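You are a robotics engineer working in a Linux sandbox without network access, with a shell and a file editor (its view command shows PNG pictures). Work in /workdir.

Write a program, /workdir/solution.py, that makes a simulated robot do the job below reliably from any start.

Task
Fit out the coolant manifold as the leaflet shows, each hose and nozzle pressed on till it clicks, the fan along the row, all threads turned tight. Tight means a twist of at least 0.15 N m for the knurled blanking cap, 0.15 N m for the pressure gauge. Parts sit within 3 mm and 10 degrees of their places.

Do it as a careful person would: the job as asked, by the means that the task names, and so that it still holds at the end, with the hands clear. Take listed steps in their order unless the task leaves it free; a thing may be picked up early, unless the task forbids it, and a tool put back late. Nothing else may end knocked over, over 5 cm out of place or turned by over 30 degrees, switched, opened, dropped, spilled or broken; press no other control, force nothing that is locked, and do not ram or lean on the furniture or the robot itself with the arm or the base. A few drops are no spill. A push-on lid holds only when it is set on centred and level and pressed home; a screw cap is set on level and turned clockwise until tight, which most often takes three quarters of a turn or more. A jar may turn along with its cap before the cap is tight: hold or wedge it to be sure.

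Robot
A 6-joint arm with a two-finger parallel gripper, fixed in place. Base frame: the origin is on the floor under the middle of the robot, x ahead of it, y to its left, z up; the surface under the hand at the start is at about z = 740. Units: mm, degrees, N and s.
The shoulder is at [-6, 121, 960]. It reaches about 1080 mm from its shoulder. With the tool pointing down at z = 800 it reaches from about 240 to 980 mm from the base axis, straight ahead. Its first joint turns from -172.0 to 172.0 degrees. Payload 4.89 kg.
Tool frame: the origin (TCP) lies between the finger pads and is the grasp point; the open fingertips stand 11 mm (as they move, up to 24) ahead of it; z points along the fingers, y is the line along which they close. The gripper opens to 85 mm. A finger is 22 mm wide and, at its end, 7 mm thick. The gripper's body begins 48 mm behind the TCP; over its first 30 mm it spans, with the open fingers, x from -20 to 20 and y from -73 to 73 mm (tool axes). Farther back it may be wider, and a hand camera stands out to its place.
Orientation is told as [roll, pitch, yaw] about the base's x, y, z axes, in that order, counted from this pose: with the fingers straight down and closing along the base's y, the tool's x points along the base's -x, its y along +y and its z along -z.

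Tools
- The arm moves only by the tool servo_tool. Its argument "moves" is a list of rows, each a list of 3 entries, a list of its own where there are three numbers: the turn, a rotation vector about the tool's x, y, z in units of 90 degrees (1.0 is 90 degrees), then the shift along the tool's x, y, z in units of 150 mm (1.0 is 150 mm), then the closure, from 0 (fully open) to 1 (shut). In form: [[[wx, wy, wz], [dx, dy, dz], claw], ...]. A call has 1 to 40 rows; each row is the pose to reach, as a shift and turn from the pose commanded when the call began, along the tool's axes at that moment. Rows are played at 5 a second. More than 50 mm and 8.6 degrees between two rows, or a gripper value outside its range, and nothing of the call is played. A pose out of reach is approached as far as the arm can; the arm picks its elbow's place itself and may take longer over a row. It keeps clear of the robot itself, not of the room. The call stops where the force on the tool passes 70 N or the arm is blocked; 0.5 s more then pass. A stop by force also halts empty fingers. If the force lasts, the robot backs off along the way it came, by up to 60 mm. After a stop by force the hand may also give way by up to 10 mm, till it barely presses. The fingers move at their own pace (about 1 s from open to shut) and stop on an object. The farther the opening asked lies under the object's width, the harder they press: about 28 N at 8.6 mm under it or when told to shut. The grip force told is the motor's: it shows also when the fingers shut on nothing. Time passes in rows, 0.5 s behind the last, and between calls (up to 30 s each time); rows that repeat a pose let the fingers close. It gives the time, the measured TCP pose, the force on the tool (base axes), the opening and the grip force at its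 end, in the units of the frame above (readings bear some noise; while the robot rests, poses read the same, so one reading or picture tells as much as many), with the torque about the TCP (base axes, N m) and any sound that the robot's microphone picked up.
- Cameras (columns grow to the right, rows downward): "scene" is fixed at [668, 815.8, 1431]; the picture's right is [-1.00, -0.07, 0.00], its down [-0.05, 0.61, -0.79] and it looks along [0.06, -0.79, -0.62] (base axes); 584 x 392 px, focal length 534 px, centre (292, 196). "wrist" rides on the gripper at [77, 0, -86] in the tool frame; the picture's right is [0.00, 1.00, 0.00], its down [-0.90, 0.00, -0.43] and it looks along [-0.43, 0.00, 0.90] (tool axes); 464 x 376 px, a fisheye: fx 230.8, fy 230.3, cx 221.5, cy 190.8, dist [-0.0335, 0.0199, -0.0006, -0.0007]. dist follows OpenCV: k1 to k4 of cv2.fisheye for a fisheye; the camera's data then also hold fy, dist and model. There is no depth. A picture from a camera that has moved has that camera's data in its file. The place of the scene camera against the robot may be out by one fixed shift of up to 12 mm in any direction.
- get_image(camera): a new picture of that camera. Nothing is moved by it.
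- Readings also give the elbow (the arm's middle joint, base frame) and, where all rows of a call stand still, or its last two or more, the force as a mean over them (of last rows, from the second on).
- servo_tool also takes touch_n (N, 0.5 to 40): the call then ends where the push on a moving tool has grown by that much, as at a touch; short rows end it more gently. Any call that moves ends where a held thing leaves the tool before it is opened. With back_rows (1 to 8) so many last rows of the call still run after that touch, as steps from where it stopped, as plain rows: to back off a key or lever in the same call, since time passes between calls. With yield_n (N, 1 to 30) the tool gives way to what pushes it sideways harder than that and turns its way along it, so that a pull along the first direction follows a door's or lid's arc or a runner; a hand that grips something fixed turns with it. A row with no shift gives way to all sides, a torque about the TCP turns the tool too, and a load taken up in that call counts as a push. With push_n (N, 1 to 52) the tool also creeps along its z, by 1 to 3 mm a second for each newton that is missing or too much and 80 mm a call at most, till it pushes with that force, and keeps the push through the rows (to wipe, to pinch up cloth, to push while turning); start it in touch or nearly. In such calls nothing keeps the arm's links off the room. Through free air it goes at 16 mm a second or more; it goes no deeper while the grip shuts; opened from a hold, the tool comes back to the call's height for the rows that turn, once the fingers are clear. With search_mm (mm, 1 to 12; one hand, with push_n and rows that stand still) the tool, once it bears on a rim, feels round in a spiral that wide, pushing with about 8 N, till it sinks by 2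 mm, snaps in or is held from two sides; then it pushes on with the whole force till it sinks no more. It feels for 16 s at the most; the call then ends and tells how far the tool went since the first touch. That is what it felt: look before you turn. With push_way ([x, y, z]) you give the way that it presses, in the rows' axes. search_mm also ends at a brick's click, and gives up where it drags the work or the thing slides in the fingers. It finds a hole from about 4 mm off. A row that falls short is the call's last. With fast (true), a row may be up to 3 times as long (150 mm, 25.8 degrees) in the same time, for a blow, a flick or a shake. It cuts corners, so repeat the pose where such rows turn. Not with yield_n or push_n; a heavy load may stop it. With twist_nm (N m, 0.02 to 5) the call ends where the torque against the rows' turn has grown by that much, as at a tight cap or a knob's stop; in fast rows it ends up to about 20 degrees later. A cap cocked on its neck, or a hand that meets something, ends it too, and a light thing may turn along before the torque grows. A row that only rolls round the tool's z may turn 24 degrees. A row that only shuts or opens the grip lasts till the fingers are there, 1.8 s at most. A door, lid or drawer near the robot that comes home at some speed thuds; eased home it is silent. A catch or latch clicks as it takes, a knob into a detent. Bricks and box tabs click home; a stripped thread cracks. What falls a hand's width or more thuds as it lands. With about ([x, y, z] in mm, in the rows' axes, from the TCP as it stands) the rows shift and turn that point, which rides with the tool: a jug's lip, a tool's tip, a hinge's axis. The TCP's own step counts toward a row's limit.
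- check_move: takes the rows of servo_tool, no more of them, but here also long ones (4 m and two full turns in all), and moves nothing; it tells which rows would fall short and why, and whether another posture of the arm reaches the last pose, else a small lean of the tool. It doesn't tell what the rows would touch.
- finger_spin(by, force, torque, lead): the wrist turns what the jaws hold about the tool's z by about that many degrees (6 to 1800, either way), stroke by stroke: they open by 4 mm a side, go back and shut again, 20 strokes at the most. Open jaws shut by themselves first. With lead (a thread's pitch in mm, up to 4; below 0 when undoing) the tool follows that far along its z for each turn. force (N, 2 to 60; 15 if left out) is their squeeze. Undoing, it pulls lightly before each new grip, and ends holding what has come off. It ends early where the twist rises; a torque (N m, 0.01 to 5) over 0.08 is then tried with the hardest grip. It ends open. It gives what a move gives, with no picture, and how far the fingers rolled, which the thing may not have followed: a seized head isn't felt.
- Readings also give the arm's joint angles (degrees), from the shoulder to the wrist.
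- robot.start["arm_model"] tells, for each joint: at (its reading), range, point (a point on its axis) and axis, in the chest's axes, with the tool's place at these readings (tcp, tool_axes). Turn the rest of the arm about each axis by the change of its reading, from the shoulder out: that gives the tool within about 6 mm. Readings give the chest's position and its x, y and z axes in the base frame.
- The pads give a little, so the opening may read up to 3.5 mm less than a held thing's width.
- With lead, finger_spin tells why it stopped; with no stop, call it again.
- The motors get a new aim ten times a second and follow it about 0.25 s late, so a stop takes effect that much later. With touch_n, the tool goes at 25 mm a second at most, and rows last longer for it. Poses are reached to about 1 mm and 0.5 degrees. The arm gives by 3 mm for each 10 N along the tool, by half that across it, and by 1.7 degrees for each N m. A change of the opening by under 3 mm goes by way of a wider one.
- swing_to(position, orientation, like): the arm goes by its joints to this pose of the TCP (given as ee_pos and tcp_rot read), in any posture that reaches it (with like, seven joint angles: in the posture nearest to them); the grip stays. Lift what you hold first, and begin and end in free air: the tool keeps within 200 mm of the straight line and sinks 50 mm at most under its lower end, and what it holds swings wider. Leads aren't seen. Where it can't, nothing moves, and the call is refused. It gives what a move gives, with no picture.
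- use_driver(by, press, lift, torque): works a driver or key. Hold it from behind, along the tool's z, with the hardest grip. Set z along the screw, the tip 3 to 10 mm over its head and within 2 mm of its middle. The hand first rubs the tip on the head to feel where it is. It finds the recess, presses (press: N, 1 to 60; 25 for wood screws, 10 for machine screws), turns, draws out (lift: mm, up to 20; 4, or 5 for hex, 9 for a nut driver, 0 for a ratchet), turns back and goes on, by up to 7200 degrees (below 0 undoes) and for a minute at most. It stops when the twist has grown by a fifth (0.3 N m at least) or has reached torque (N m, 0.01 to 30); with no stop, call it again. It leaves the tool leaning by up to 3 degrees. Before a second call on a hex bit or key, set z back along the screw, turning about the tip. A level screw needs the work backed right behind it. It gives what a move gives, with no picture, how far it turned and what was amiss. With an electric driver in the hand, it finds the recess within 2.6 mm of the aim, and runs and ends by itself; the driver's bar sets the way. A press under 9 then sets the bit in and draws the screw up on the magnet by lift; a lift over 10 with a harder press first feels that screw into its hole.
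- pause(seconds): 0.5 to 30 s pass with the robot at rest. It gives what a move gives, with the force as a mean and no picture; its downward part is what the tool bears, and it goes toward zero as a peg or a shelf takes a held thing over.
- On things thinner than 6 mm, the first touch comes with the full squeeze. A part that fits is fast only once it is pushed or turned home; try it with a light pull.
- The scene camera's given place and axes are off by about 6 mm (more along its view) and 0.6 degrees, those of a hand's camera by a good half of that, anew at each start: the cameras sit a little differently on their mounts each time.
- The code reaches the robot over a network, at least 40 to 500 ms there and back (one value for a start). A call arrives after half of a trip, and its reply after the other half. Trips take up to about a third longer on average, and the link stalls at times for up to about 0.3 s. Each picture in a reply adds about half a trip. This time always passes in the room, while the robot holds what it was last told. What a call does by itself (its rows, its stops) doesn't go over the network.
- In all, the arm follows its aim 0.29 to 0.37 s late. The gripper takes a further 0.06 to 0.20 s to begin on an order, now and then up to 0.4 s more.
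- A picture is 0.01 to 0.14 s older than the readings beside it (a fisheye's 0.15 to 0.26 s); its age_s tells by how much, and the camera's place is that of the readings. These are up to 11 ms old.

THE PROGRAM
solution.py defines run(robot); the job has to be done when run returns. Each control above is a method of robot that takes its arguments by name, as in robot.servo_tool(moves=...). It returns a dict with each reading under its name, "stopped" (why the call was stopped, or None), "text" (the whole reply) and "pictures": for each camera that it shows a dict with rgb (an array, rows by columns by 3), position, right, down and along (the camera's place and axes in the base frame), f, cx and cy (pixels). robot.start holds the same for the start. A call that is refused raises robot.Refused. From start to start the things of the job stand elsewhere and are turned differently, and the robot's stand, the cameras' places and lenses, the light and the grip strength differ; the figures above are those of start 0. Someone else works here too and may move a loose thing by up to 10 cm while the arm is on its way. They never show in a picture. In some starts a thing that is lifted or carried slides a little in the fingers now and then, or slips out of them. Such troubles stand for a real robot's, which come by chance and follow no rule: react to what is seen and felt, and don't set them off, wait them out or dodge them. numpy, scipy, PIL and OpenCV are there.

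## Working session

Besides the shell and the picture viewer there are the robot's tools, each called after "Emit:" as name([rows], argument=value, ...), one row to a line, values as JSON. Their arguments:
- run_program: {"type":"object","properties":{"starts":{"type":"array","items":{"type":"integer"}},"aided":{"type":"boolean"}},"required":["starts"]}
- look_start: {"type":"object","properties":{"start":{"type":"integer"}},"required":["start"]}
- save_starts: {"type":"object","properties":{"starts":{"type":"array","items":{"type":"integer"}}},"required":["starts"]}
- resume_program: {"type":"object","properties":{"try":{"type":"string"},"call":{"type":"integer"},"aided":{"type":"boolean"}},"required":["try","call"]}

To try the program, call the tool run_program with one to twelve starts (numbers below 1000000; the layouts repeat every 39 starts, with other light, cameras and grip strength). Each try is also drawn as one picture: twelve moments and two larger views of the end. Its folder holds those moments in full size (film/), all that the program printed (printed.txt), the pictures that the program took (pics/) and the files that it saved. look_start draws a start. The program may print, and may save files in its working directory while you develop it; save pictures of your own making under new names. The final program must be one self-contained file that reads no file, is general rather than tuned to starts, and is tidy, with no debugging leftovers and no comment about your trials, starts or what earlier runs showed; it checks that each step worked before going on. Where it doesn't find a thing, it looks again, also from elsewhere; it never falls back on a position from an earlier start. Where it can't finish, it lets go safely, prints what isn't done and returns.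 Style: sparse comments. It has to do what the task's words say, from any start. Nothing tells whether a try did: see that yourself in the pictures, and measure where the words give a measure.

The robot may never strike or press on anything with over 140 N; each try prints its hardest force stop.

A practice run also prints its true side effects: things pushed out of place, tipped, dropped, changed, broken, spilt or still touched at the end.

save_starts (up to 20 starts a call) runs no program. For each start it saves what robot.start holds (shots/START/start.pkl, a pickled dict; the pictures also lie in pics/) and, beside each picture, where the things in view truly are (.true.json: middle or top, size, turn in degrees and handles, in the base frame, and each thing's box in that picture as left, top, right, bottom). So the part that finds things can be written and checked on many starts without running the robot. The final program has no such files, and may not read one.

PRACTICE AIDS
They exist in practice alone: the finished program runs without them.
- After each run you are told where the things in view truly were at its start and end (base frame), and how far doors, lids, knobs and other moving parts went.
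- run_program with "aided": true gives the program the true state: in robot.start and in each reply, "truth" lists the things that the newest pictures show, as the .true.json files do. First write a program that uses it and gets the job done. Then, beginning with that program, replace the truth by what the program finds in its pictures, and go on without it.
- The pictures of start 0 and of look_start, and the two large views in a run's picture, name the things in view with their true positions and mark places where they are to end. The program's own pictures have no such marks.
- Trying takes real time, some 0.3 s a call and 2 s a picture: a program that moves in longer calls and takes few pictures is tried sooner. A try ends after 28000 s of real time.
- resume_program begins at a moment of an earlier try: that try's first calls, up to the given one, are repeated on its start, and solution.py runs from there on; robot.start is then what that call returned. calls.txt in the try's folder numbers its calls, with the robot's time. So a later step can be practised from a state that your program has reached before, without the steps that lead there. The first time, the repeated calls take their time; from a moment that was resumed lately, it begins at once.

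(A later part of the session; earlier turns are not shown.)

```bash
cd /workdir; ls; wc -l src/*; cat src/a_geom.py
```

```text
body.py
coarse.py
devlib.py
fit0.py
fit1.py
grip.py
mont.py
par0.pkl
par1.pkl
pics
pr.sh
runs
shots
solution.py
src
start0
t.py
viz
  269 src/a_geom.py
   70 src/b_arm.py
  236 src/c_see.py
   22 src/survey_only.py
   35 src/z_dev.py
  632 total
"""Fits out the coolant manifold in the leaflet's order: gauge, caps, hoses, nozzles.

Lengths are in mm, angles in degrees. A pose is a 4 x 4 matrix in the robot's base frame.
"""
from functools import lru_cache

import cv2
import numpy as np
from scipy.optimize import least_squares
from scipy.spatial import ConvexHull
from scipy.spatial.transform import Rotation

TABLE = 740.0
UP = np.array([0.0, 0.0, 1.0])


class Trouble(Exception):
    """A step did not work out."""


# ---------------------------------------------------------------- geometry

def pose(at=(0, 0, 0), turn=(0, 0, 0)):
    T = np.eye(4)
    T[:3, :3] = Rotation.from_rotvec(turn, degrees=True).as_matrix()
    T[:3, 3] = at
    return T


def shifted(T, by):
    return pose(by) @ T


def apply(T, points):
    return points @ T[:3, :3].T + T[:3, 3]


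def between(A, B):
    """Pose B as seen from pose A."""
    return np.linalg.solve(A, B)


def turn_of(T):
    return Rotation.from_matrix(T[:3, :3]).as_rotvec(degrees=True)


def unit(v):
    return v / np.maximum(np.linalg.norm(v, axis=-1, keepdims=True), 1e-9)


def angle(a, b):
    return np.degrees(np.arccos(np.clip(unit(a) @ unit(b), -1, 1)))


def wrap(degrees):
    return (degrees + 180) % 360 - 180


def heading(v):
    return np.degrees(np.arctan2(v[1], v[0]))


def lean_between(a, b):
    """The least turn that takes direction a to direction b."""
    return unit(np.cross(a, b)) * angle(a, b)


DOWN = pose(turn=(0, 180, 0))


def tool_pose(at, yaw=0.0, pitch=0.0):
    """Fingers down, then swung by pitch away from the camera's side, then turned by yaw."""
    return pose(at, yaw * UP) @ pose(turn=(0, -pitch, 0)) @ DOWN


def rings(profile, sides=20):
    a = np.arange(sides) * 2 * np.pi / sides
    return np.vstack([np.c_[r * np.cos(a), r * np.sin(a), np.full(sides, h)] for r, h in profile])


def slab(outline, half):
    return np.array([(x, y, z) for y, z in outline for x in (-half, half)], float)


def block(half_x, half_y, low, high):
    return slab([(y, z) for y in (-half_y, half_y) for z in (low, high)], half_x)


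def ball(top):
    return [(7.5 * np.cos(a), top - 6.5 + 7.5 * np.sin(a)) for a in np.linspace(-1.05, 1.05, 7)]


def skin(pieces, spacing):
    """Points spread over the surfaces of convex pieces."""
    points = []
    for piece in pieces:
        for a, b, c in piece[ConvexHull(piece).simplices]:
            n = int(2 * max(np.linalg.norm([b - a, c - a, c - b], axis=1)) / spacing) + 1
            i, j = np.triu_indices(n + 1)
            points.append(a + np.outer(i / n, b - a) + np.outer((n - j) / n, c - a))
    points = np.vstack(points)
    return points[np.unique(np.round(points / spacing), axis=0, return_index=True)[1]]


def faces_of(pieces):
    """The bounding planes of each convex piece, padded to one length."""
    planes = [np.unique(ConvexHull(p).equations.round(4), axis=0) for p in pieces]
    return np.array([np.resize(p, (max(map(len, planes)), 4)) for p in planes], np.float32)


def gap(faces, points):
    """How far the nearest point lies outside the pieces (negative: inside)."""
    if not len(points):
        return np.inf
    reach = faces[..., :3].reshape(-1, 3) @ points.T.astype(np.float32)
    return float((reach.reshape(*faces.shape[:2], -1) + faces[..., 3:]).max(1).min())


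# ---------------------------------------------------------------- the things

BLOCK_HEIGHT = 26.0
SEAT_HEIGHT = BLOCK_HEIGHT + 8
STUDS = [(-32, 75), (-32, 0), (-32, -75)]
NIPPLES = [(30, 81), (30, 27), (30, -27), (30, -81)]
SOCKET = [(11, 0), (11.7, 2.5), (11.7, 8.5), (10.1, 14)]
SOCKET_DEPTH = 12


class Thing:
    """A union of convex pieces; its origin is the middle of its foot."""

    def __init__(self, name, pieces, spacing=4):
        self.name, self.pieces, self.pose = name, pieces, None
        self.skin = skin(pieces, spacing)
        self.height = self.skin[:, 2].max()

    def placed(self, at=None):
        return [apply(self.pose if at is None else at, p) for p in self.pieces]


class Part(Thing):
    """grip is the fingertips' height over the foot; seat is in the manifold's frame."""

    def __init__(self, name, colour, profiles, grip, seat, screwed=False, blade=None):
        super().__init__(name, [rings(p) for p in profiles] + ([] if blade is None else [blade]), 2.5)
        self.colour, self.grip, self.seat, self.screwed = colour, grip, pose(seat), screwed
        self.profiles, self.round = profiles, blade is None
        self.middle = np.array([0, 0, self.height / 2])
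        self.base, self.fitted = None, False


def make_parts():
    def hose(name, colour, links, grip, port):
        bulges = [[(10.4, h), (11.7, h + 4.5), (11.7, h + 9.5), (9.5, h + 18)]
                  for h in range(14, 16 * links - 2, 16)]
        profiles = [SOCKET, *bulges, ball(16 * links + 12)]
        return Part(name, colour, profiles, grip, (*NIPPLES[port], SEAT_HEIGHT))

    def nozzle(name, colour, profiles, grip, base, blade=None):
        seat = base.seat[:3, 3] + (base.height - SOCKET_DEPTH) * UP
        part = Part(name, colour, profiles, grip, seat, blade=blade)
        part.base = base
        return part

    gauge = Part("pressure gauge", "gauge", [[(12, 0), (12, 11.5)], [(19.8, 11.5), (19.8, 28.5)]],
                 12, (*STUDS[1], SEAT_HEIGHT), screwed=True)
    caps = [Part(f"{side} blanking cap", "brass", [[(12.2, 0), (12.2, 14), (11.2, 15)]],
                 3, (*stud, SEAT_HEIGHT), screwed=True)
            for side, stud in (("left", STUDS[0]), ("right", STUDS[2]))]
    black = hose("three-link hose", "black", 3, 15, 0)
    blue = hose("five-link hose", "blue", 5, 31, 1)
    green = hose("two-link hose", "green", 2, 4.5, 2)
    grey = hose("four-link hose", "grey", 4, 15, 3)
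    blade = np.vstack([block(7.7, 7.5, 13, 13.1), block(2.6, 20.5, 39.9, 40)])
    return [gauge, *caps, blue, black, grey, green,
            nozzle("fan nozzle", "red", [SOCKET], 2, blue, blade),
            nozzle("wide nozzle", "white", [[(11, 0), (12, 3.5), (12, 7.5), (7.4, 31)]], 2, black),
            nozzle("bell nozzle", "purple", [SOCKET, [(10.4, 14), (15.9, 29), (15.9, 33)]], 16, grey),
            nozzle("fine nozzle", "yellow",
                   [SOCKET, [(10.1, 14), (7.2, 22)], [(7.2, 22), (2.8, 44)]], 2, green)]


def port_pieces(port):
    nut = rings([(12.2, BLOCK_HEIGHT), (12.2, SEAT_HEIGHT)], 6)
    tip = ball(SEAT_HEIGHT + 13) if port in NIPPLES else [(4.7, SEAT_HEIGHT), (4.7, SEAT_HEIGHT + 9.3)]
    return [nut + (*port, 0), rings(tip) + (*port, 0)]


def make_manifold():
    ports = [piece for port in STUDS + NIPPLES for piece in port_pieces(port)]
    return Thing("manifold", [block(51, 109, 0, BLOCK_HEIGHT), block(11, 130, 0, 7), *ports], 5)


def make_holder():
    pegs = [rings([(6, 12), (6, 22)], 8) + (x, y, 0) for x in (-30, 30) for y in (-30, 30)]
    return Thing("hose holder", [block(55, 55, 0, 12), *pegs], 6)


def make_leaflet():
    card = np.array([(x, y, z) for x, z in ((0, 0), (125, 268), (130, 0)) for y in (-210, 210)], float)
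    return Thing("leaflet", [card], 12)


# ---------------------------------------------------------------- the robot's shape

PAD_HALF, PAD_LENGTH, FULL_WIDTH = 11, 37, 85


def fingertip(width):
    """How far the fingertips stand ahead of the TCP at this opening."""
    return np.sqrt(56.8 ** 2 - (37 - (FULL_WIDTH - width) / 2) ** 2) - 32


@lru_cache(None)
def hand_pieces(width):
    y, t = width / 2, fingertip(width)
    swing = np.arctan2(t + 32, 37 - (FULL_WIDTH - width) / 2) - 0.99
    ky, kz = 30.6 + 31.8 * np.cos(swing), -83.4 + 31.8 * np.sin(swing)
    finger = [slab([(y, t), (y + 7, t), (y + 7.5, t - 38), (y, t - 38)], PAD_HALF),
              slab([(y + 6, t - 5), (y + 13, t - 14), (y + 14, t - 40), (y + 6, t - 40)], 8),
              slab([(y + 2, t - 37), (y + 14, t - 37), (y + 31, t - 47), (y + 31, t - 57), (y + 2, t - 52)], 14),
              slab([(y + 1, t - 48), (y + 13, t - 42), (20, -78), (6, -76)], 19.5),
              slab([(y + 20, t - 48), (y + 31, t - 49), (ky + 7, kz), (ky + 3, kz - 7), (30, -90), (30, -76)], 14)]
    palm = np.vstack([block(13, 22, -49, -48), block(30, 36, -80, -72)])
    body = [rings([(38, -78), (41, -200)], 10),
            block(11, 18, -114, -76) - (41, 0, 0),
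            apply(pose((77, 0, -86), (0, -25.5, 0)), block(14, 14, -28, 1)),
            block(22, 6, -124, -94) + (56, 0, 0)]
    return [*finger, *(p * (1, -1, 1) for p in finger), palm, *body]


@lru_cache(None)
def hand_faces(width):
    return faces_of(hand_pieces(width))


class Posture:
    """The arm's elbow-up solution for a tool pose."""
    SHOULDER = np.array([60.0, 0.0, 960.0])
    UPPER, FORE, SIDE, WRIST, TOOL = 425, 392, 134, 100, 242

    def __init__(self, T):
        x, z = T[:3, 0], T[:3, 2]
        last = T[:3, 3] - self.TOOL * z
        out = last - self.SHOULDER
        radius = max(np.hypot(out[0], out[1]), self.SIDE)
        self.swivel = heading(out) - np.degrees(np.arcsin(self.SIDE / radius))
        ahead, left = pose(turn=self.swivel * UP)[:3, :2].T
        link = unit(np.cross(z, left))
        middle = last - self.WRIST * link
        first = middle - self.SIDE * left
        self.roll = np.degrees(np.arctan2(np.cross(x, link) @ z, -link @ x))
        self.span = np.linalg.norm(first - self.SHOULDER)
        way = unit(first - self.SHOULDER)
        along = (self.UPPER ** 2 - self.FORE ** 2 + self.span ** 2) / (2 * self.span)
        elbow = self.SHOULDER + along * way + np.sqrt(max(self.UPPER ** 2 - along ** 2, 0)) * np.cross(way, left)
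        self.limbs = [(last + 60 * z, last - 20 * z), (last, middle - 20 * link),
                      (middle, first - 20 * left), (first, elbow)]
        self.in_reach = 330 < self.span < 813 and radius > 250
        self.possible = self.in_reach and abs(self.roll) < 170 and abs(z @ left) < 0.9

    def gap(self, points):
        least = min(min(a[2], b[2]) for a, b in self.limbs) - TABLE
        for a, b in self.limbs if len(points) else []:
            share = np.clip((points - a) @ (b - a) / ((b - a) @ (b - a)), 0, 1)
            least = min(least, np.linalg.norm(points - a - np.outer(share, b - a), axis=1).min())
        return least - 55
```

```bash
cd /workdir; cat src/b_arm.py src/c_see.py src/survey_only.py src/z_dev.py
```

```text
# ---------------------------------------------------------------- motion

def lean_and_yaw(T):
    """Splits a tool's turn into a lean and a yaw that is unwrapped as the wrist joint runs."""
    lean = lean_between(-UP, T[:3, 2])
    yaw = heading(-(pose(turn=-lean) @ T)[:3, 0])
    posture = Posture(T)
    near = posture.swivel - posture.roll
    return np.r_[lean[:2], near + wrap(yaw - near)]


def line(A, B, step=44.0, eased=True):
    """Poses from A (left out) to B, one for each row."""
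    a, b = np.r_[A[:3, 3], lean_and_yaw(A)], np.r_[B[:3, 3], lean_and_yaw(B)]
    d = b - a
    length = max(np.linalg.norm(d[:3]) / step, (np.hypot(*d[3:5]) + abs(d[5])) / min(7.8, step))
    count = max(1, int(np.ceil(length * (1.25 if eased else 1) + (1 if eased and length > 0.2 else 0))))
    shares = np.arange(1, count + 1) / count
    if eased:
        shares = np.interp(shares, [0, 0.1, 0.2, 0.8, 0.9, 1], [0, 0.03, 0.125, 0.875, 0.97, 1])
    return [pose(q[:3], (*q[3:5], 0)) @ pose(turn=q[5] * UP) @ DOWN for q in a + np.outer(shares, d)]


class Arm:
    def __init__(self, robot):
        self.robot, self.reply = robot, robot.start
        self.aim, self.closure, self.heard = self.pose, 0.0, ""

    @property
    def pose(self):
        T = pose(self.reply["ee_pos"])
        T[:3, :3] = Rotation.from_euler("xyz", self.reply["tcp_rot"], degrees=True).as_matrix()
        return T @ DOWN

    @property
    def width(self):
        return self.reply["gripper_width"]

    def call(self, tool, **arguments):
        self.reply = getattr(self.robot, tool)(**arguments)
        self.heard += " ".join(t for t in self.reply["text"].splitlines() if t.startswith("heard"))
        return self.reply

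    def follow(self, poses, **limits):
        """Plays the poses as rows; returns why the arm stopped early, or None."""
        while poses:
            rows = []
            for T in poses[:40]:
                step = between(self.aim, T)
                if rows and np.linalg.norm(turn_of(step)) > 160:
                    break
                rows.append([(turn_of(step) / 90).tolist(), (step[:3, 3] / 150).tolist(), self.closure])
            reply = self.call("servo_tool", moves=rows, **limits)
            self.aim, poses = poses[len(rows) - 1], poses[len(rows):]
            stopped = reply["stopped"] or ("out of reach" if "out of reach" in reply["text"] else None)
            if stopped or "push_n" in limits:
                self.aim = self.pose
            if stopped:
                return stopped
        return None

    def creep(self, goal, step=2.0, **limits):
        """A slow straight move, which also works off the joints' friction."""
        return self.follow(line(self.aim, goal, step, eased=False) + [goal], **limits)

    def set_width(self, width):
        self.closure = float(np.clip(1 - width / FULL_WIDTH, 0, 1))
        self.follow([self.aim])


# ---------------------------------------------------------------- pictures

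class Camera:
    """The hand camera: its lens, and its mount on the tool, which calibration corrects."""

    def __init__(self, picture, tool):
        self.focal = np.array([picture["f"], picture.get("fy", picture["f"])])
        self.centre = np.array([picture["cx"], picture["cy"]])
        self.dist = picture["dist"]
        self.stated = between(tool, self.stated_pose(picture))
        self.mount, self.doubt = self.stated, 16
        rows, columns = np.shape(picture["rgb"])[:2]
        flat = (np.dstack(np.meshgrid(np.arange(columns), np.arange(rows))) - self.centre) / self.focal
        angles = np.linspace(0, 1.6, 400)
        off_axis = np.interp(np.linalg.norm(flat, axis=2), self.bent(angles), angles)
        self.rays = np.dstack([unit(flat) * np.sin(off_axis)[..., None], np.cos(off_axis)])
        self.lit = off_axis < 1.03

    @staticmethod
    def stated_pose(picture):
        T = pose(picture["position"])
        T[:3, :3] = Rotation.from_matrix(np.c_[picture["right"], picture["down"], picture["along"]]).as_matrix()
        return T

    def bent(self, t):
        return t * (1 + sum(k * t ** (2 * i + 2) for i, k in enumerate(self.dist)))

    def pixels(self, points):
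        r = np.maximum(np.hypot(points[..., 0], points[..., 1]), 1e-9)
        scale = self.bent(np.minimum(np.arctan2(r, points[..., 2]), 1.6)) / r
        return self.centre + self.focal * points[..., :2] * scale[..., None]


def sample(image, pixels, smooth=cv2.INTER_LINEAR):
    return cv2.remap(image, pixels.astype(np.float32), None, smooth)


class View:
    def __init__(self, camera, picture, tool, width):
        self.camera, self.width = camera, width
        self.tool = camera.stated_pose(picture) @ np.linalg.inv(camera.stated)
        self.tool[:3, 3] = tool[:3, 3]
        self.rgb = np.asarray(picture["rgb"], np.float32)
        self.refresh()

    def refresh(self):
        hand = [apply(self.tool, p) for p in hand_pieces(round(self.width))[:11]]
        self.free = self.camera.lit & ~self.mask(hand, self.camera.doubt)

    @property
    def pose(self):
        return self.tool @ self.camera.mount

    def project(self, points):
        T = self.pose
        return self.camera.pixels((points - T[:3, 3]) @ T[:3, :3])

    def on_level(self, z):
        """Where each pixel's ray meets the level z."""
        T = self.pose
        rays = self.camera.rays @ T[:3, :3].T
        return T[:3, 3] + rays * ((z - T[2, 3]) / np.minimum(rays[..., 2:], -1e-3))

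    def sees(self, points):
        return sample(self.free.astype(np.uint8), self.project(points)[None], cv2.INTER_NEAREST)[0] > 0

    def hulls(self, pieces):
        """Each piece's outline: its corners in space, and on a plane square to the line of sight."""
        T = self.pose
        along = unit(np.vstack(pieces).mean(0) - T[:3, 3])
        across = unit(np.cross(T[:3, 1], along))
        axes = np.c_[across, np.cross(along, across), along]
        for piece in pieces:
            q = (piece - T[:3, 3]) @ axes
            flat = self.camera.focal[0] * q[:, :2] / np.maximum(q[:, 2:], 1)
            order = cv2.convexHull(flat.astype(np.float32), returnPoints=False)[:, 0]
            yield piece[order], flat[order]

    def polygons(self, pieces):
        for piece in pieces:
            corners, _ = next(self.hulls([piece]))
            if len(corners) < 12:
                shares = np.linspace(0, 1, 8, endpoint=False)[None, :, None]
                corners = (corners[:, None] * (1 - shares) + np.roll(corners, -1, 0)[:, None] * shares)
            yield self.project(corners.reshape(-1, 3))

    def mask(self, pieces, grow=0):
        canvas = np.zeros(self.rgb.shape[:2], np.uint8)
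        for polygon in self.polygons(pieces):
            cv2.fillPoly(canvas, [np.round(polygon * 8).astype(np.int32)], 1, shift=3)
        if grow:
            canvas = cv2.dilate(canvas, cv2.getStructuringElement(cv2.MORPH_ELLIPSE, (2 * grow + 1,) * 2))
        return canvas > 0

    def outline(self, pieces, step=2.0):
        """Points in space on the silhouette of the pieces, and its outward normals in the picture."""
        hulls = list(self.hulls(pieces))
        points, tangents = [], []
        for k, (corners, flat) in enumerate(hulls):
            edges, flat_edges = np.roll(corners, -1, 0) - corners, np.roll(flat, -1, 0) - flat
            ends = np.r_[0, np.cumsum(np.linalg.norm(flat_edges, axis=1))]
            place = np.interp(np.arange(step / 2, ends[-1], step), ends, np.arange(len(ends)))
            i, share = place.astype(int), (place % 1)[:, None]
            spots, open_ = flat[i] + share * flat_edges[i], np.ones(len(i), bool)
            for _, other in hulls[:k] + hulls[k + 1:]:
                out = unit(np.roll(other, -1, 0) - other)[:, ::-1] * (1, -1)
                open_ &= (spots @ out.T - (other * out).sum(1)).max(1) > 0.05
            points.append((corners[i] + share * edges[i])[open_])
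            tangents.append(unit(edges[i])[open_])
        points, tangents = np.vstack(points), np.vstack(tangents)
        return points, unit(self.project(points + 0.05 * tangents) - self.project(points))[:, ::-1] * (1, -1)

    def edges(self, pieces, reach):
        """Pairs silhouette points with the colour edges that lie within reach pixels of them."""
        points, normals = self.outline(pieces)
        pixels = self.project(points)
        offsets = np.arange(-reach - 1.25, reach + 1.26, 0.25)
        if not len(points):
            return points, normals, pixels
        grid = pixels[:, None] + offsets[None, :, None] * normals[:, None]
        colour = sample(self.rgb, grid, cv2.INTER_CUBIC)
        colour -= 0.7 * colour.mean(2, keepdims=True)
        change = np.linalg.norm(colour[:, 8:] - colour[:, :-8], axis=2)
        before, at, after, offsets = change[:, :-2], change[:, 1:-1], change[:, 2:], offsets[5:-5]
        free = sample(self.free.astype(np.uint8), grid[:, 5:-5], cv2.INTER_NEAREST) > 0
        strength = at * ((at >= before) & (at > after) & free) * np.exp(-0.5 * (offsets / reach) ** 2)
        best = np.arange(len(points)), strength.argmax(1)
        bend = np.minimum(before[best] - 2 * at[best] + after[best], -1e-6)
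        found = offsets[best[1]] + np.clip((before[best] - after[best]) / bend, -1, 1) / 8
        good = (strength[best] > 4) & free[:, len(offsets) // 2]
        return points[good], normals[good], (pixels + found[:, None] * normals)[good]

    def tint(self):
        """Log brightness and two log colour ratios, all counted from the table's."""
        spots = self.on_level(TABLE)
        near = self.free & (np.abs(spots[..., 0] - 750) < 330) & (np.abs(spots[..., 1]) < 500)
        red, green, blue = np.log(self.rgb + 4).transpose(2, 0, 1)
        tint = np.dstack([(red + green + blue) / 3, red - green, blue - green])
        return tint - np.median(tint[near if near.any() else self.free], axis=0)


def align(views, shapes, start, slack, reaches, camera=None):
    """Moves the pose start till the shapes' silhouettes lie on the views' edges.

    slack bounds the shifts along and the turns about the pose's own axes; 0 holds one fixed.
    With a camera, its mount is fitted too. Returns the pose and the share of the outline that fits.
    """
    slack = np.r_[slack, [8, 8, 8, 0.7, 0.7, 0.7] if camera else [0] * 6]
    x = np.zeros(12)

    def current(values):
        x[slack > 0] = values
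        if camera:
            camera.mount = camera.stated @ pose(x[6:9], x[9:])
        return start @ pose(x[:3], x[3:6])

    def misses(values):
        T = current(values)
        rows = [((view.project(apply(T, points)) - pixels) * normals).sum(1)
                for view, points, normals, pixels in pairs]
        return np.concatenate(rows + [0.3 * values / slack[slack > 0]])

    if camera:
        error = between(camera.stated, camera.mount)
        x[6:] = np.r_[error[:3, 3], turn_of(error)]
    values = x[slack > 0]
    for reach in reaches:
        T, pairs = current(values), []
        for view in views:
            found = [view.edges([apply(T, p) for p in pieces], reach) for pieces in shapes]
            points, normals, pixels = (np.vstack(column) for column in zip(*found))
            pairs.append((view, apply(np.linalg.inv(T), points), normals, pixels))
        values = least_squares(misses, values, loss="cauchy", f_scale=max(0.35, reach / 5),
                               x_scale="jac", max_nfev=12).x
    close = (np.abs(misses(values)[:-len(values)]) < 0.8).sum()
    T = current(values)
    total = sum(view.sees(view.outline([apply(T, p) for p in pieces])[0]).sum()
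                for view in views for pieces in shapes)
    return T, close / max(total, 1)


class Plan:
    """A grid of 3 mm cells over the table, for finding the large flat things."""
    XS, YS = np.arange(400, 1300, 3.0), np.arange(-650, 650, 3.0)

    @classmethod
    def of(cls, views, measure, z):
        cells = np.dstack([*np.meshgrid(cls.XS, cls.YS), np.full((len(cls.YS), len(cls.XS)), z)])
        total, count = 0, 0
        for view in views:
            pixels = view.project(cells)
            total = total + sample((measure(view) * view.free).astype(np.float32), pixels)
            count = count + sample(view.free.astype(np.float32), pixels)
        return total / np.maximum(count, 1)

    @classmethod
    def best(cls, layers, radius, yaws):
        """layers pair a plan with a function of (x, y) that gives the cells to be high and to be low."""
        X, Y = np.meshgrid(*[np.arange(-(radius // 3), radius // 3 + 1) * 3.0] * 2)
        found = []
        for yaw in yaws:
            c, s = np.cos(np.radians(yaw)), np.sin(np.radians(yaw))
            score = 0
            for plan, pattern in layers:
                high, low = pattern(c * X + s * Y, c * Y - s * X)
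                kernel = (high / high.sum() - low / low.sum()).astype(np.float32)
                score = score + cv2.filter2D(plan, -1, kernel, borderType=cv2.BORDER_CONSTANT)
            j, i = np.unravel_index(score.argmax(), score.shape)
            found.append((score[j, i], pose((cls.XS[i], cls.YS[j], TABLE), yaw * UP)))
        return max(found, key=lambda f: f[0])


def rectangle(half_x, half_y):
    def pattern(x, y):
        outside = np.maximum(abs(x) - half_x, abs(y) - half_y)
        return outside < 0, (outside > 3) & (outside < 15)
    return pattern


def not_table(view):
    return np.clip((view.tint()[..., 1] - 0.05) / 0.15, 0, 1)


def find_manifold(views):
    def brass(view):
        tint = view.tint()
        return np.clip((tint[..., 1] - tint[..., 2] - 0.4) / 0.3, 0, 1)

    def ports(x, y):
        on_port = np.any([np.hypot(x - px, y - py) < 11 for px, py in STUDS + NIPPLES], axis=0)
        return on_port, rectangle(51, 109)(x, y)[0] & ~on_port

    return Plan.best([(Plan.of(views, not_table, TABLE + BLOCK_HEIGHT), rectangle(51, 109)),
                      (Plan.of(views, brass, TABLE + SEAT_HEIGHT), ports)], 140, range(-180, 180, 4))


def run(robot):
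    arm = Arm(robot)
    cam = Camera(robot.start["pictures"]["wrist"], arm.pose)
    def look(T):
        arm.follow(line(arm.aim, T) + [T] * 2)
        return View(cam, robot.get_image(camera="wrist")["pictures"]["wrist"], arm.pose, arm.width)
    views = [look(tool_pose((680, 0, 1060), 0, 15))]
    score, M = find_manifold(views)
    c = M[:3, 3] * (1, 1, 0)
    for at, yaw, pitch in (((-60, -130, 1010), -50, 10), ((-50, -40, 1020), -150, 0), ((-60, 130, 1010), 50, 10), ((-50, 40, 1020), 140, 0)):
        views.append(look(tool_pose(c + at, yaw, pitch)))
    top = [[block(51, 109, BLOCK_HEIGHT, BLOCK_HEIGHT)]]
    M, fit = align(views, top, M, [30, 30, 0, 0, 0, 10], (12, 8, 4, 2), cam)
    print('coarse', score, M[:3, 3], fit, between(cam.stated, cam.mount)[:3, 3])
    c = M[:3, 3] * (1, 1, 0)
    for at, yaw, pitch in (((0, 0, 895), 115, 0), ((0, 0, 910), 0, 20), ((0, 0, 895), -125, 0)):
        views.append(look(tool_pose(c + at, yaw, pitch)))
    cam.doubt = 5
    for v in views: v.refresh()
    M, fit = align(views, top + [port_pieces(p) for p in STUDS + NIPPLES], M, [5, 5, 3, 0, 0, 3], (4, 2, 2), cam)
    E = between(cam.stated, cam.mount)
    print('fine', M[:3, 3].round(2), turn_of(M).round(2), round(fit, 2), E[:3, 3].round(2), turn_of(E).round(2))


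# ======== development wrapper
import pickle, time, traceback
LOG = []
class Spy:
    def __init__(s, robot):
        s.r = robot; s.start = robot.start; s.Refused = robot.Refused; s.last = robot.start; s.n = 0; s.truth = robot.start.get('truth')
        s.keep(robot.start)
    def keep(s, o):
        for cam, c in o['pictures'].items():
            if cam != 'wrist': continue
            c = dict(c); c['rgb'] = cv2.imencode('.png', np.asarray(c['rgb'], np.uint8))[1]
            LOG.append(dict(n=s.n, pic=c, ee_pos=s.last['ee_pos'], tcp_rot=s.last['tcp_rot'], gripper_width=s.last['gripper_width'], truth=o.get('truth'), tag=TAG[0]))
    def __getattr__(s, name):
        def f(**kw):
            o = getattr(s.r, name)(**kw); s.n += 1
            if 'ee_pos' in o: s.last = o
            if name == 'get_image':
                s.keep(o); s.truth = o.get('truth'); return o
            k = {a: b for a, b in kw.items() if a != 'moves'}
            extra = [l for l in o['text'].split('\n') if not l.startswith(('chest', 'elbow', 'joint', 'clock', 'ee_pos', 'tcp_rot', 'force', 'mean force', 'ft_', 'grip'))]
            if 'ee_pos' in o:
                print(f"  .{s.n} t{o['clock']:.0f} {name[:6]} {len(kw.get('moves', []))} {k or ''} {o['ee_pos']} {o['tcp_rot']} F{o.get('mean force', o['force'])} Tz{o['ft_torque'][2]} w{o['gripper_width']} g{o['grip_force']} {' | '.join(extra)[:170]}")
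            return o
        return f
TAG = ['']
_run = run
def run(robot):
    t = time.time(); c = time.process_time()
    try:
        _run(Spy(robot))
    finally:
        pickle.dump(LOG, open('log.pkl', 'wb'))
        print('real', round(time.time() - t), 'cpu', round(time.process_time() - c), 'pics', len(LOG))
```

View /workdir/start0/pics/000_scene.png

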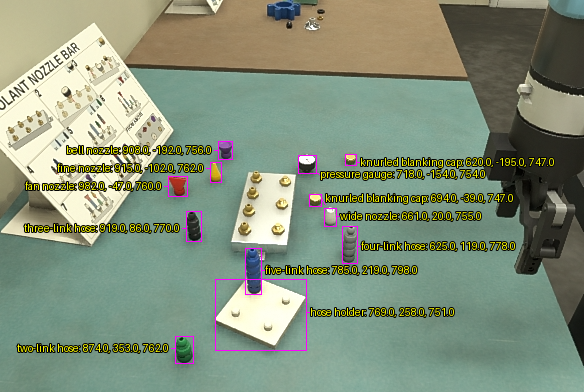

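View /workdir/start0/pics/000_wrist.png

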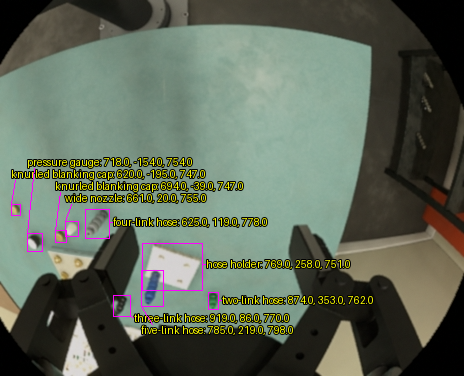

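Emit:
run_program(starts=[0,1,4,20], aided=true)

```text
start 0: the program ran to its end; ended at 42 s after 17 calls; force stops 0; side effects: none; picture: runs/010_start0/film.png
truly, at the start (base frame, mm): three-link hose middle [919.0, 86.0, 770.0], turned -97.0 degrees; wide nozzle middle [661.0, 20.0, 755.0], turned -51.0 degrees; five-link hose middle [785.0, 219.0, 798.0], turned -112.0 degrees; fan nozzle middle [982.0, -47.0, 760.0], turned -7.0 degrees; two-link hose middle [874.0, 353.0, 762.0], turned 68.0 degrees; fine nozzle middle [915.0, -102.0, 762.0], turned -5.0 degrees; four-link hose middle [625.0, 119.0, 778.0], turned -140.0 degrees; bell nozzle middle [908.0, -192.0, 756.0], turned -160.0 degrees; knurled blanking cap middle [694.0, -39.0, 747.0], turned 149.0 degrees; knurled blanking cap middle [620.0, -195.0, 747.0], turned 155.0 degrees; pressure gauge middle [718.0, -154.0, 754.0], turned -107.0 degrees; hose holder middle [769.0, 258.0, 751.0], turned -112.0 degrees
truly, at the end (base frame, mm): three-link hose middle [919.0, 86.0, 770.0], turned -97.0 degrees; wide nozzle middle [661.0, 20.0, 755.0], turned -51.0 degrees; five-link hose middle [785.0, 219.0, 798.0], turned -112.0 degrees; fan nozzle middle [982.0, -47.0, 760.0], turned -7.0 degrees; two-link hose middle [874.0, 353.0, 762.0], turned 68.0 degrees; fine nozzle middle [915.0, -102.0, 762.0], turned -5.0 degrees; four-link hose middle [625.0, 119.0, 778.0], turned -140.0 degrees; bell nozzle middle [908.0, -192.0, 756.0], turned -160.0 degrees; knurled blanking cap middle [694.0, -39.0, 747.0], turned 149.0 degrees; knurled blanking cap middle [620.0, -195.0, 747.0], turned 155.0 degrees; pressure gauge middle [718.0, -154.0, 754.0], turned -107.0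 degrees; hose holder middle [769.0, 258.0, 751.0], turned -112.0 degrees; leaflet middle [1176.0, -89.0, 873.0], turned -97.0 degrees
  .1 t4 servo_ 16  [679.9, -1.1, 1059.5] [0.1, -14.9, -0.3] F[0.28, 0.08, 0.05] Tz0.02 w84.9 g0.1 
  .3 t8 servo_ 13  [723.8, -126.6, 1009.8] [0.0, -9.9, -50.1] F[-0.15, -0.22, 0.13] Tz0.03 w84.9 g0.0 
  .5 t14 servo_ 21  [734.1, -36.2, 1019.1] [0.2, -0.1, -149.9] F[-0.27, -0.22, -0.09] Tz0.0 w84.9 g0.0 
  .7 t19 servo_ 25  [725.7, 94.2, 1012.3] [5.4, -5.5, 3.4] F[0.4, -0.1, -0.6] Tz0.01 w84.9 g0.1 
  .8 t22 servo_ 12  [724.4, 134.1, 1010.5] [0.1, -10.1, 50.1] F[0.04, 0.22, -0.01] Tz-0.01 w84.9 g0.1 
  .10 t27 servo_ 20  [733.9, 43.4, 1019.4] [0.1, 0.1, 140.0] F[0.24, 0.02, -0.07] Tz0.01 w84.9 g0.1 
coarse 1.5965247 [784.   4. 740.] 0.27740058195926287 [ 6.10622715e-15 -0.00000000e+00  0.00000000e+00]
  .12 t30 servo_ 8  [783.7, 2.9, 894.2] [0.1, -0.1, 114.9] F[0.0, -0.2, -0.26] Tz-0.01 w84.9 g0.0 
  .14 t36 servo_ 25  [783.8, 4.4, 909.7] [0.0, -20.0, 0.0] F[0.0, 0.2, 0.28] Tz-0.02 w84.9 g0.1 
  .16 t42 servo_ 27  [784.1, 3.9, 895.2] [0.1, -0.2, -124.9] F[-0.07, -0.19, -0.01] Tz-0.02 w84.9 g0.1 
fine [784.   4. 740.] [ 0.  0. -0.] 0.23 [-0. -0. -0.] [ 0. -0.  0.]
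real 42 cpu 2 pics 9

start 1: the program ran to its end; ended at 47 s after 17 calls; force stops 0; side effects: none; picture: runs/010_start1/film.png
truly, at the start (base frame, mm): three-link hose middle [699.0, 220.0, 770.0], turned -170.0 degrees; wide nozzle middle [537.0, -58.0, 755.0], turned 163.0 degrees; five-link hose middle [895.0, 295.0, 798.0], turned -58.0 degrees; fan nozzle middle [899.0, -218.0, 760.0], turned -17.0 degrees; two-link hose middle [584.0, 109.0, 762.0], turned -17.0 degrees; fine nozzle middle [884.0, 31.0, 762.0], turned 150.0 degrees; four-link hose middle [902.0, 149.0, 778.0], turned -8.0 degrees; bell nozzle middle [588.0, 30.0, 756.0], turned 44.0 degrees; knurled blanking cap middle [843.0, -148.0, 747.0], turned 69.0 degrees; knurled blanking cap middle [684.0, 38.0, 747.0], turned 5.0 degrees; pressure gauge middle [916.0, -29.0, 754.0], turned -110.0 degrees
truly, at the end (base frame, mm): three-link hose middle [699.0, 220.0, 770.0], turned -170.0 degrees; wide nozzle middle [537.0, -58.0, 755.0], turned 163.0 degrees; five-link hose middle [895.0, 295.0, 798.0], turned -58.0 degrees; fan nozzle middle [899.0, -218.0, 760.0], turned -17.0 degrees; two-link hose middle [584.0, 109.0, 762.0], turned -17.0 degrees; fine nozzle middle [884.0, 31.0, 762.0], turned 150.0 degrees; four-link hose middle [902.0, 149.0, 778.0], turned -8.0 degrees; bell nozzle middle [588.0, 30.0, 756.0], turned 44.0 degrees; knurled blanking cap middle [843.0, -148.0, 747.0], turned 69.0 degrees; knurled blanking cap middle [684.0, 38.0, 747.0], turned 5.0 degrees; pressure gauge middle [916.0, -29.0, 754.0], turned -110.0 degrees; hose holder middle [854.0, 304.0, 751.0], turned -58.0 degrees; leaflet middle [1098.0, -13.0, 873.0], turned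 -93.0 degrees
  .1 t3 servo_ 12  [680.5, 0.1, 1059.9] [0.0, -15.1, -0.1] F[0.13, 0.12, 0.01] Tz0.04 w85.3 g0.1 
  .3 t8 servo_ 13  [727.6, -75.1, 1010.2] [0.0, -9.8, -50.0] F[-0.04, 0.16, -0.01] Tz-0.02 w85.3 g0.1 
  .5 t14 servo_ 21  [736.9, 14.8, 1019.7] [0.1, -0.2, -150.1] F[0.0, -0.16, -0.11] Tz0.01 w85.3 g0.0 
  .7 t21 servo_ 25  [729.4, 146.0, 1012.4] [5.5, -5.4, 3.2] F[-0.4, 1.0, -1.0] Tz0.01 w85.3 g0.1 
  .8 t24 servo_ 12  [727.5, 185.4, 1009.2] [0.3, -9.9, 49.9] F[-0.23, 0.03, 0.02] Tz0.03 w85.3 g0.0 
  .10 t30 servo_ 20  [736.9, 95.3, 1020.2] [-0.1, 0.1, 140.0] F[-0.2, -0.01, 0.23] Tz0.0 w85.3 g0.1 
coarse 1.5902321 [787.  55. 740.] 0.3424124513618677 [6.67515740e-15 9.63130117e-15 1.28318188e-14]
  .12 t33 servo_ 8  [787.1, 55.3, 894.3] [0.1, -0.2, 115.0] F[-0.04, 0.08, -0.01] Tz0.02 w85.3 g0.0 
  .14 t39 servo_ 25  [786.9, 55.0, 909.9] [0.0, -20.1, 0.1] F[0.08, 0.04, 0.28] Tz0.01 w85.3 g0.0 
  .16 t46 servo_ 27  [787.5, 54.9, 894.7] [0.2, -0.1, -124.9] F[0.02, -0.08, -0.25] Tz0.01 w85.3 g0.1 
fine [787.  55. 740.] [ 0.  0. -0.] 0.32 [-0. -0. -0.] [0. 0. 0.]
real 45 cpu 2 pics 9

start 4: the program ran to its end; ended at 47 s after 17 calls; force stops 0; side effects: none; picture: runs/010_start4/film.png
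truly, at the start (base frame, mm): three-link hose middle [586.0, 89.0, 770.0], turned 49.0 degrees; wide nozzle middle [620.0, 163.0, 755.0], turned -79.0 degrees; five-link hose middle [849.0, 340.0, 798.0], turned -70.0 degrees; fan nozzle middle [903.0, -14.0, 760.0], turned -118.0 degrees; two-link hose middle [728.0, -18.0, 762.0], turned 113.0 degrees; fine nozzle middle [707.0, -110.0, 762.0], turned -150.0 degrees; four-link hose middle [773.0, 394.0, 790.0], turned 112.0 degrees; bell nozzle middle [844.0, -72.0, 756.0], turned -107.0 degrees; knurled blanking cap middle [975.0, 243.0, 747.0], turned -172.0 degrees; knurled blanking cap middle [888.0, -124.0, 747.0], turned -158.0 degrees; pressure gauge middle [716.0, 223.0, 754.0], turned 39.0 degrees; hose holder middle [810.0, 358.0, 751.0], turned -70.0 degrees
truly, at the end (base frame, mm): three-link hose middle [586.0, 89.0, 770.0], turned 49.0 degrees; wide nozzle middle [620.0, 163.0, 755.0], turned -79.0 degrees; five-link hose middle [849.0, 340.0, 798.0], turned -70.0 degrees; fan nozzle middle [903.0, -14.0, 760.0], turned -118.0 degrees; two-link hose middle [728.0, -18.0, 762.0], turned 113.0 degrees; fine nozzle middle [707.0, -110.0, 762.0], turned -150.0 degrees; four-link hose middle [773.0, 394.0, 790.0], turned 112.0 degrees; bell nozzle middle [844.0, -72.0, 756.0], turned -107.0 degrees; knurled blanking cap middle [975.0, 243.0, 747.0], turned -172.0 degrees; knurled blanking cap middle [888.0, -124.0, 747.0], turned -158.0 degrees; pressure gauge middle [716.0, 223.0, 754.0], turned 39.0 degrees; hose holder middle [810.0, 358.0, 751.0], turned -70.0 degrees; leaflet middle [1156.0, 234.0, 873.0], turned -98.0 degrees
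  .1 t3 servo_ 9  [680.2, -0.4, 1060.0] [-0.1, -15.2, 0.2] F[0.17, -0.04, -0.06] Tz-0.01 w85.0 g0.1 
  .3 t8 servo_ 13  [726.9, -17.9, 1010.3] [0.2, -9.9, -50.1] F[-0.08, -0.15, -0.17] Tz0.02 w85.0 g0.0 
  .5 t14 servo_ 21  [736.8, 71.8, 1020.0] [0.0, 0.0, -149.9] F[-0.14, -0.24, 0.08] Tz0.0 w85.0 g0.0 
  .7 t21 servo_ 25  [729.5, 203.4, 1011.5] [5.6, -5.3, 3.1] F[-0.1, 0.7, -0.7] Tz0.01 w85.0 g0.0 
  .8 t24 servo_ 12  [727.1, 241.8, 1009.9] [0.2, -10.0, 49.9] F[-0.14, 0.1, -0.17] Tz-0.01 w85.0 g0.1 
  .10 t30 servo_ 20  [737.1, 152.1, 1019.8] [0.1, -0.1, 140.2] F[0.11, -0.02, 0.26] Tz0.03 w85.0 g0.1 
coarse 1.7198322 [787. 112. 740.] 0.4411764705882353 [-2.22044761e-16 -0.00000000e+00  0.00000000e+00]
  .12 t33 servo_ 8  [786.7, 112.6, 894.5] [0.1, 0.2, 114.9] F[0.34, -0.31, 0.03] Tz-0.03 w85.0 g0.1 
  .14 t40 servo_ 25  [786.9, 111.6, 909.9] [-0.1, -20.0, 0.2] F[-0.1, 0.03, -0.06] Tz0.01 w85.0 g0.0 
  .16 t46 servo_ 27  [787.1, 112.6, 895.5] [0.1, -0.1, -125.1] F[0.05, -0.15, -0.04] Tz0.04 w85.0 g0.0 
fine [787. 112. 740.] [0. 0. 0.] 0.35 [-0. -0.  0.] [ 0. -0. -0.]
real 45 cpu 2 pics 9

start 20: the program ran to its end; ended at 42 s after 17 calls; force stops 0; side effects: none; picture: runs/010_start20/film.png
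truly, at the start (base frame, mm): three-link hose middle [864.0, 129.0, 770.0], turned -82.0 degrees; wide nozzle middle [700.0, -109.0, 755.0], turned -73.0 degrees; five-link hose middle [845.0, -27.0, 798.0], turned -88.0 degrees; fan nozzle middle [921.0, -366.0, 760.0], turned -75.0 degrees; two-link hose middle [908.0, -237.0, 762.0], turned 106.0 degrees; fine nozzle middle [756.0, -354.0, 762.0], turned 50.0 degrees; four-link hose middle [870.0, -142.0, 778.0], turned 39.0 degrees; bell nozzle middle [764.0, -458.0, 756.0], turned -93.0 degrees; knurled blanking cap middle [509.0, -108.0, 747.0], turned 133.0 degrees; knurled blanking cap middle [1004.0, -456.0, 747.0], turned -127.0 degrees; pressure gauge middle [716.0, -206.0, 754.0], turned 91.0 degrees
truly, at the end (base frame, mm): three-link hose middle [864.0, 129.0, 770.0], turned -82.0 degrees; wide nozzle middle [700.0, -109.0, 755.0], turned -73.0 degrees; five-link hose middle [845.0, -27.0, 798.0], turned -88.0 degrees; fan nozzle middle [921.0, -366.0, 760.0], turned -75.0 degrees; two-link hose middle [908.0, -237.0, 762.0], turned 106.0 degrees; fine nozzle middle [756.0, -354.0, 762.0], turned 50.0 degrees; four-link hose middle [870.0, -142.0, 778.0], turned 39.0 degrees; bell nozzle middle [764.0, -458.0, 756.0], turned -93.0 degrees; knurled blanking cap middle [509.0, -108.0, 747.0], turned 133.0 degrees; knurled blanking cap middle [1004.0, -456.0, 747.0], turned -127.0 degrees; pressure gauge middle [716.0, -206.0, 754.0], turned 91.0 degrees; hose holder middle [814.0, 2.0, 751.0], turned -88.0 degrees; leaflet middle [1093.0, -62.0, 873.0], turned -104.0 degrees
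  .1 t4 servo_ 15  [679.5, 0.5, 1060.4] [0.0, -14.9, -0.1] F[0.16, 0.22, -0.23] Tz-0.01 w85.4 g0.0 
  .3 t8 servo_ 13  [726.8, -321.1, 1010.0] [0.1, -10.2, -49.9] F[-0.06, -0.28, -0.06] Tz0.02 w85.4 g0.1 
  .5 t14 servo_ 21  [737.5, -231.1, 1019.7] [0.2, -0.1, -150.0] F[-0.06, -0.09, 0.31] Tz0.02 w85.4 g0.0 
  .7 t19 servo_ 25  [729.3, -100.4, 1011.9] [5.6, -5.4, 3.5] F[-0.8, -0.2, 0.2] Tz0.02 w85.4 g0.1 
  .8 t22 servo_ 12  [726.8, -61.5, 1009.5] [-0.1, -10.0, 49.8] F[0.17, -0.05, -0.04] Tz0.02 w85.4 g0.0 
  .10 t27 servo_ 20  [736.9, -151.1, 1019.8] [0.1, -0.1, 139.9] F[0.05, -0.27, 0.06] Tz0.02 w85.4 g0.0 
coarse 1.7759931 [ 787. -191.  740.] 0.5004975124378109 [ 2.41497942e-14  2.18549502e-14 -1.28287779e-14]
  .12 t30 servo_ 8  [787.1, -189.7, 896.0] [-0.2, -0.1, 114.8] F[0.2, -0.12, -0.09] Tz-0.02 w85.4 g0.0 
  .14 t36 servo_ 25  [787.4, -190.6, 909.7] [-0.2, -20.0, -0.1] F[0.41, -0.08, -0.21] Tz0.0 w85.4 g0.1 
  .16 t42 servo_ 27  [786.9, -190.8, 894.8] [0.2, 0.1, -124.8] F[-0.12, -0.13, 0.21] Tz-0.04 w85.4 g0.0 
fine [ 787. -191.  740.] [ 0.  0. -0.] 0.4 [0. 0. 0.] [-0.  0.  0.]
real 42 cpu 2 pics 9
```

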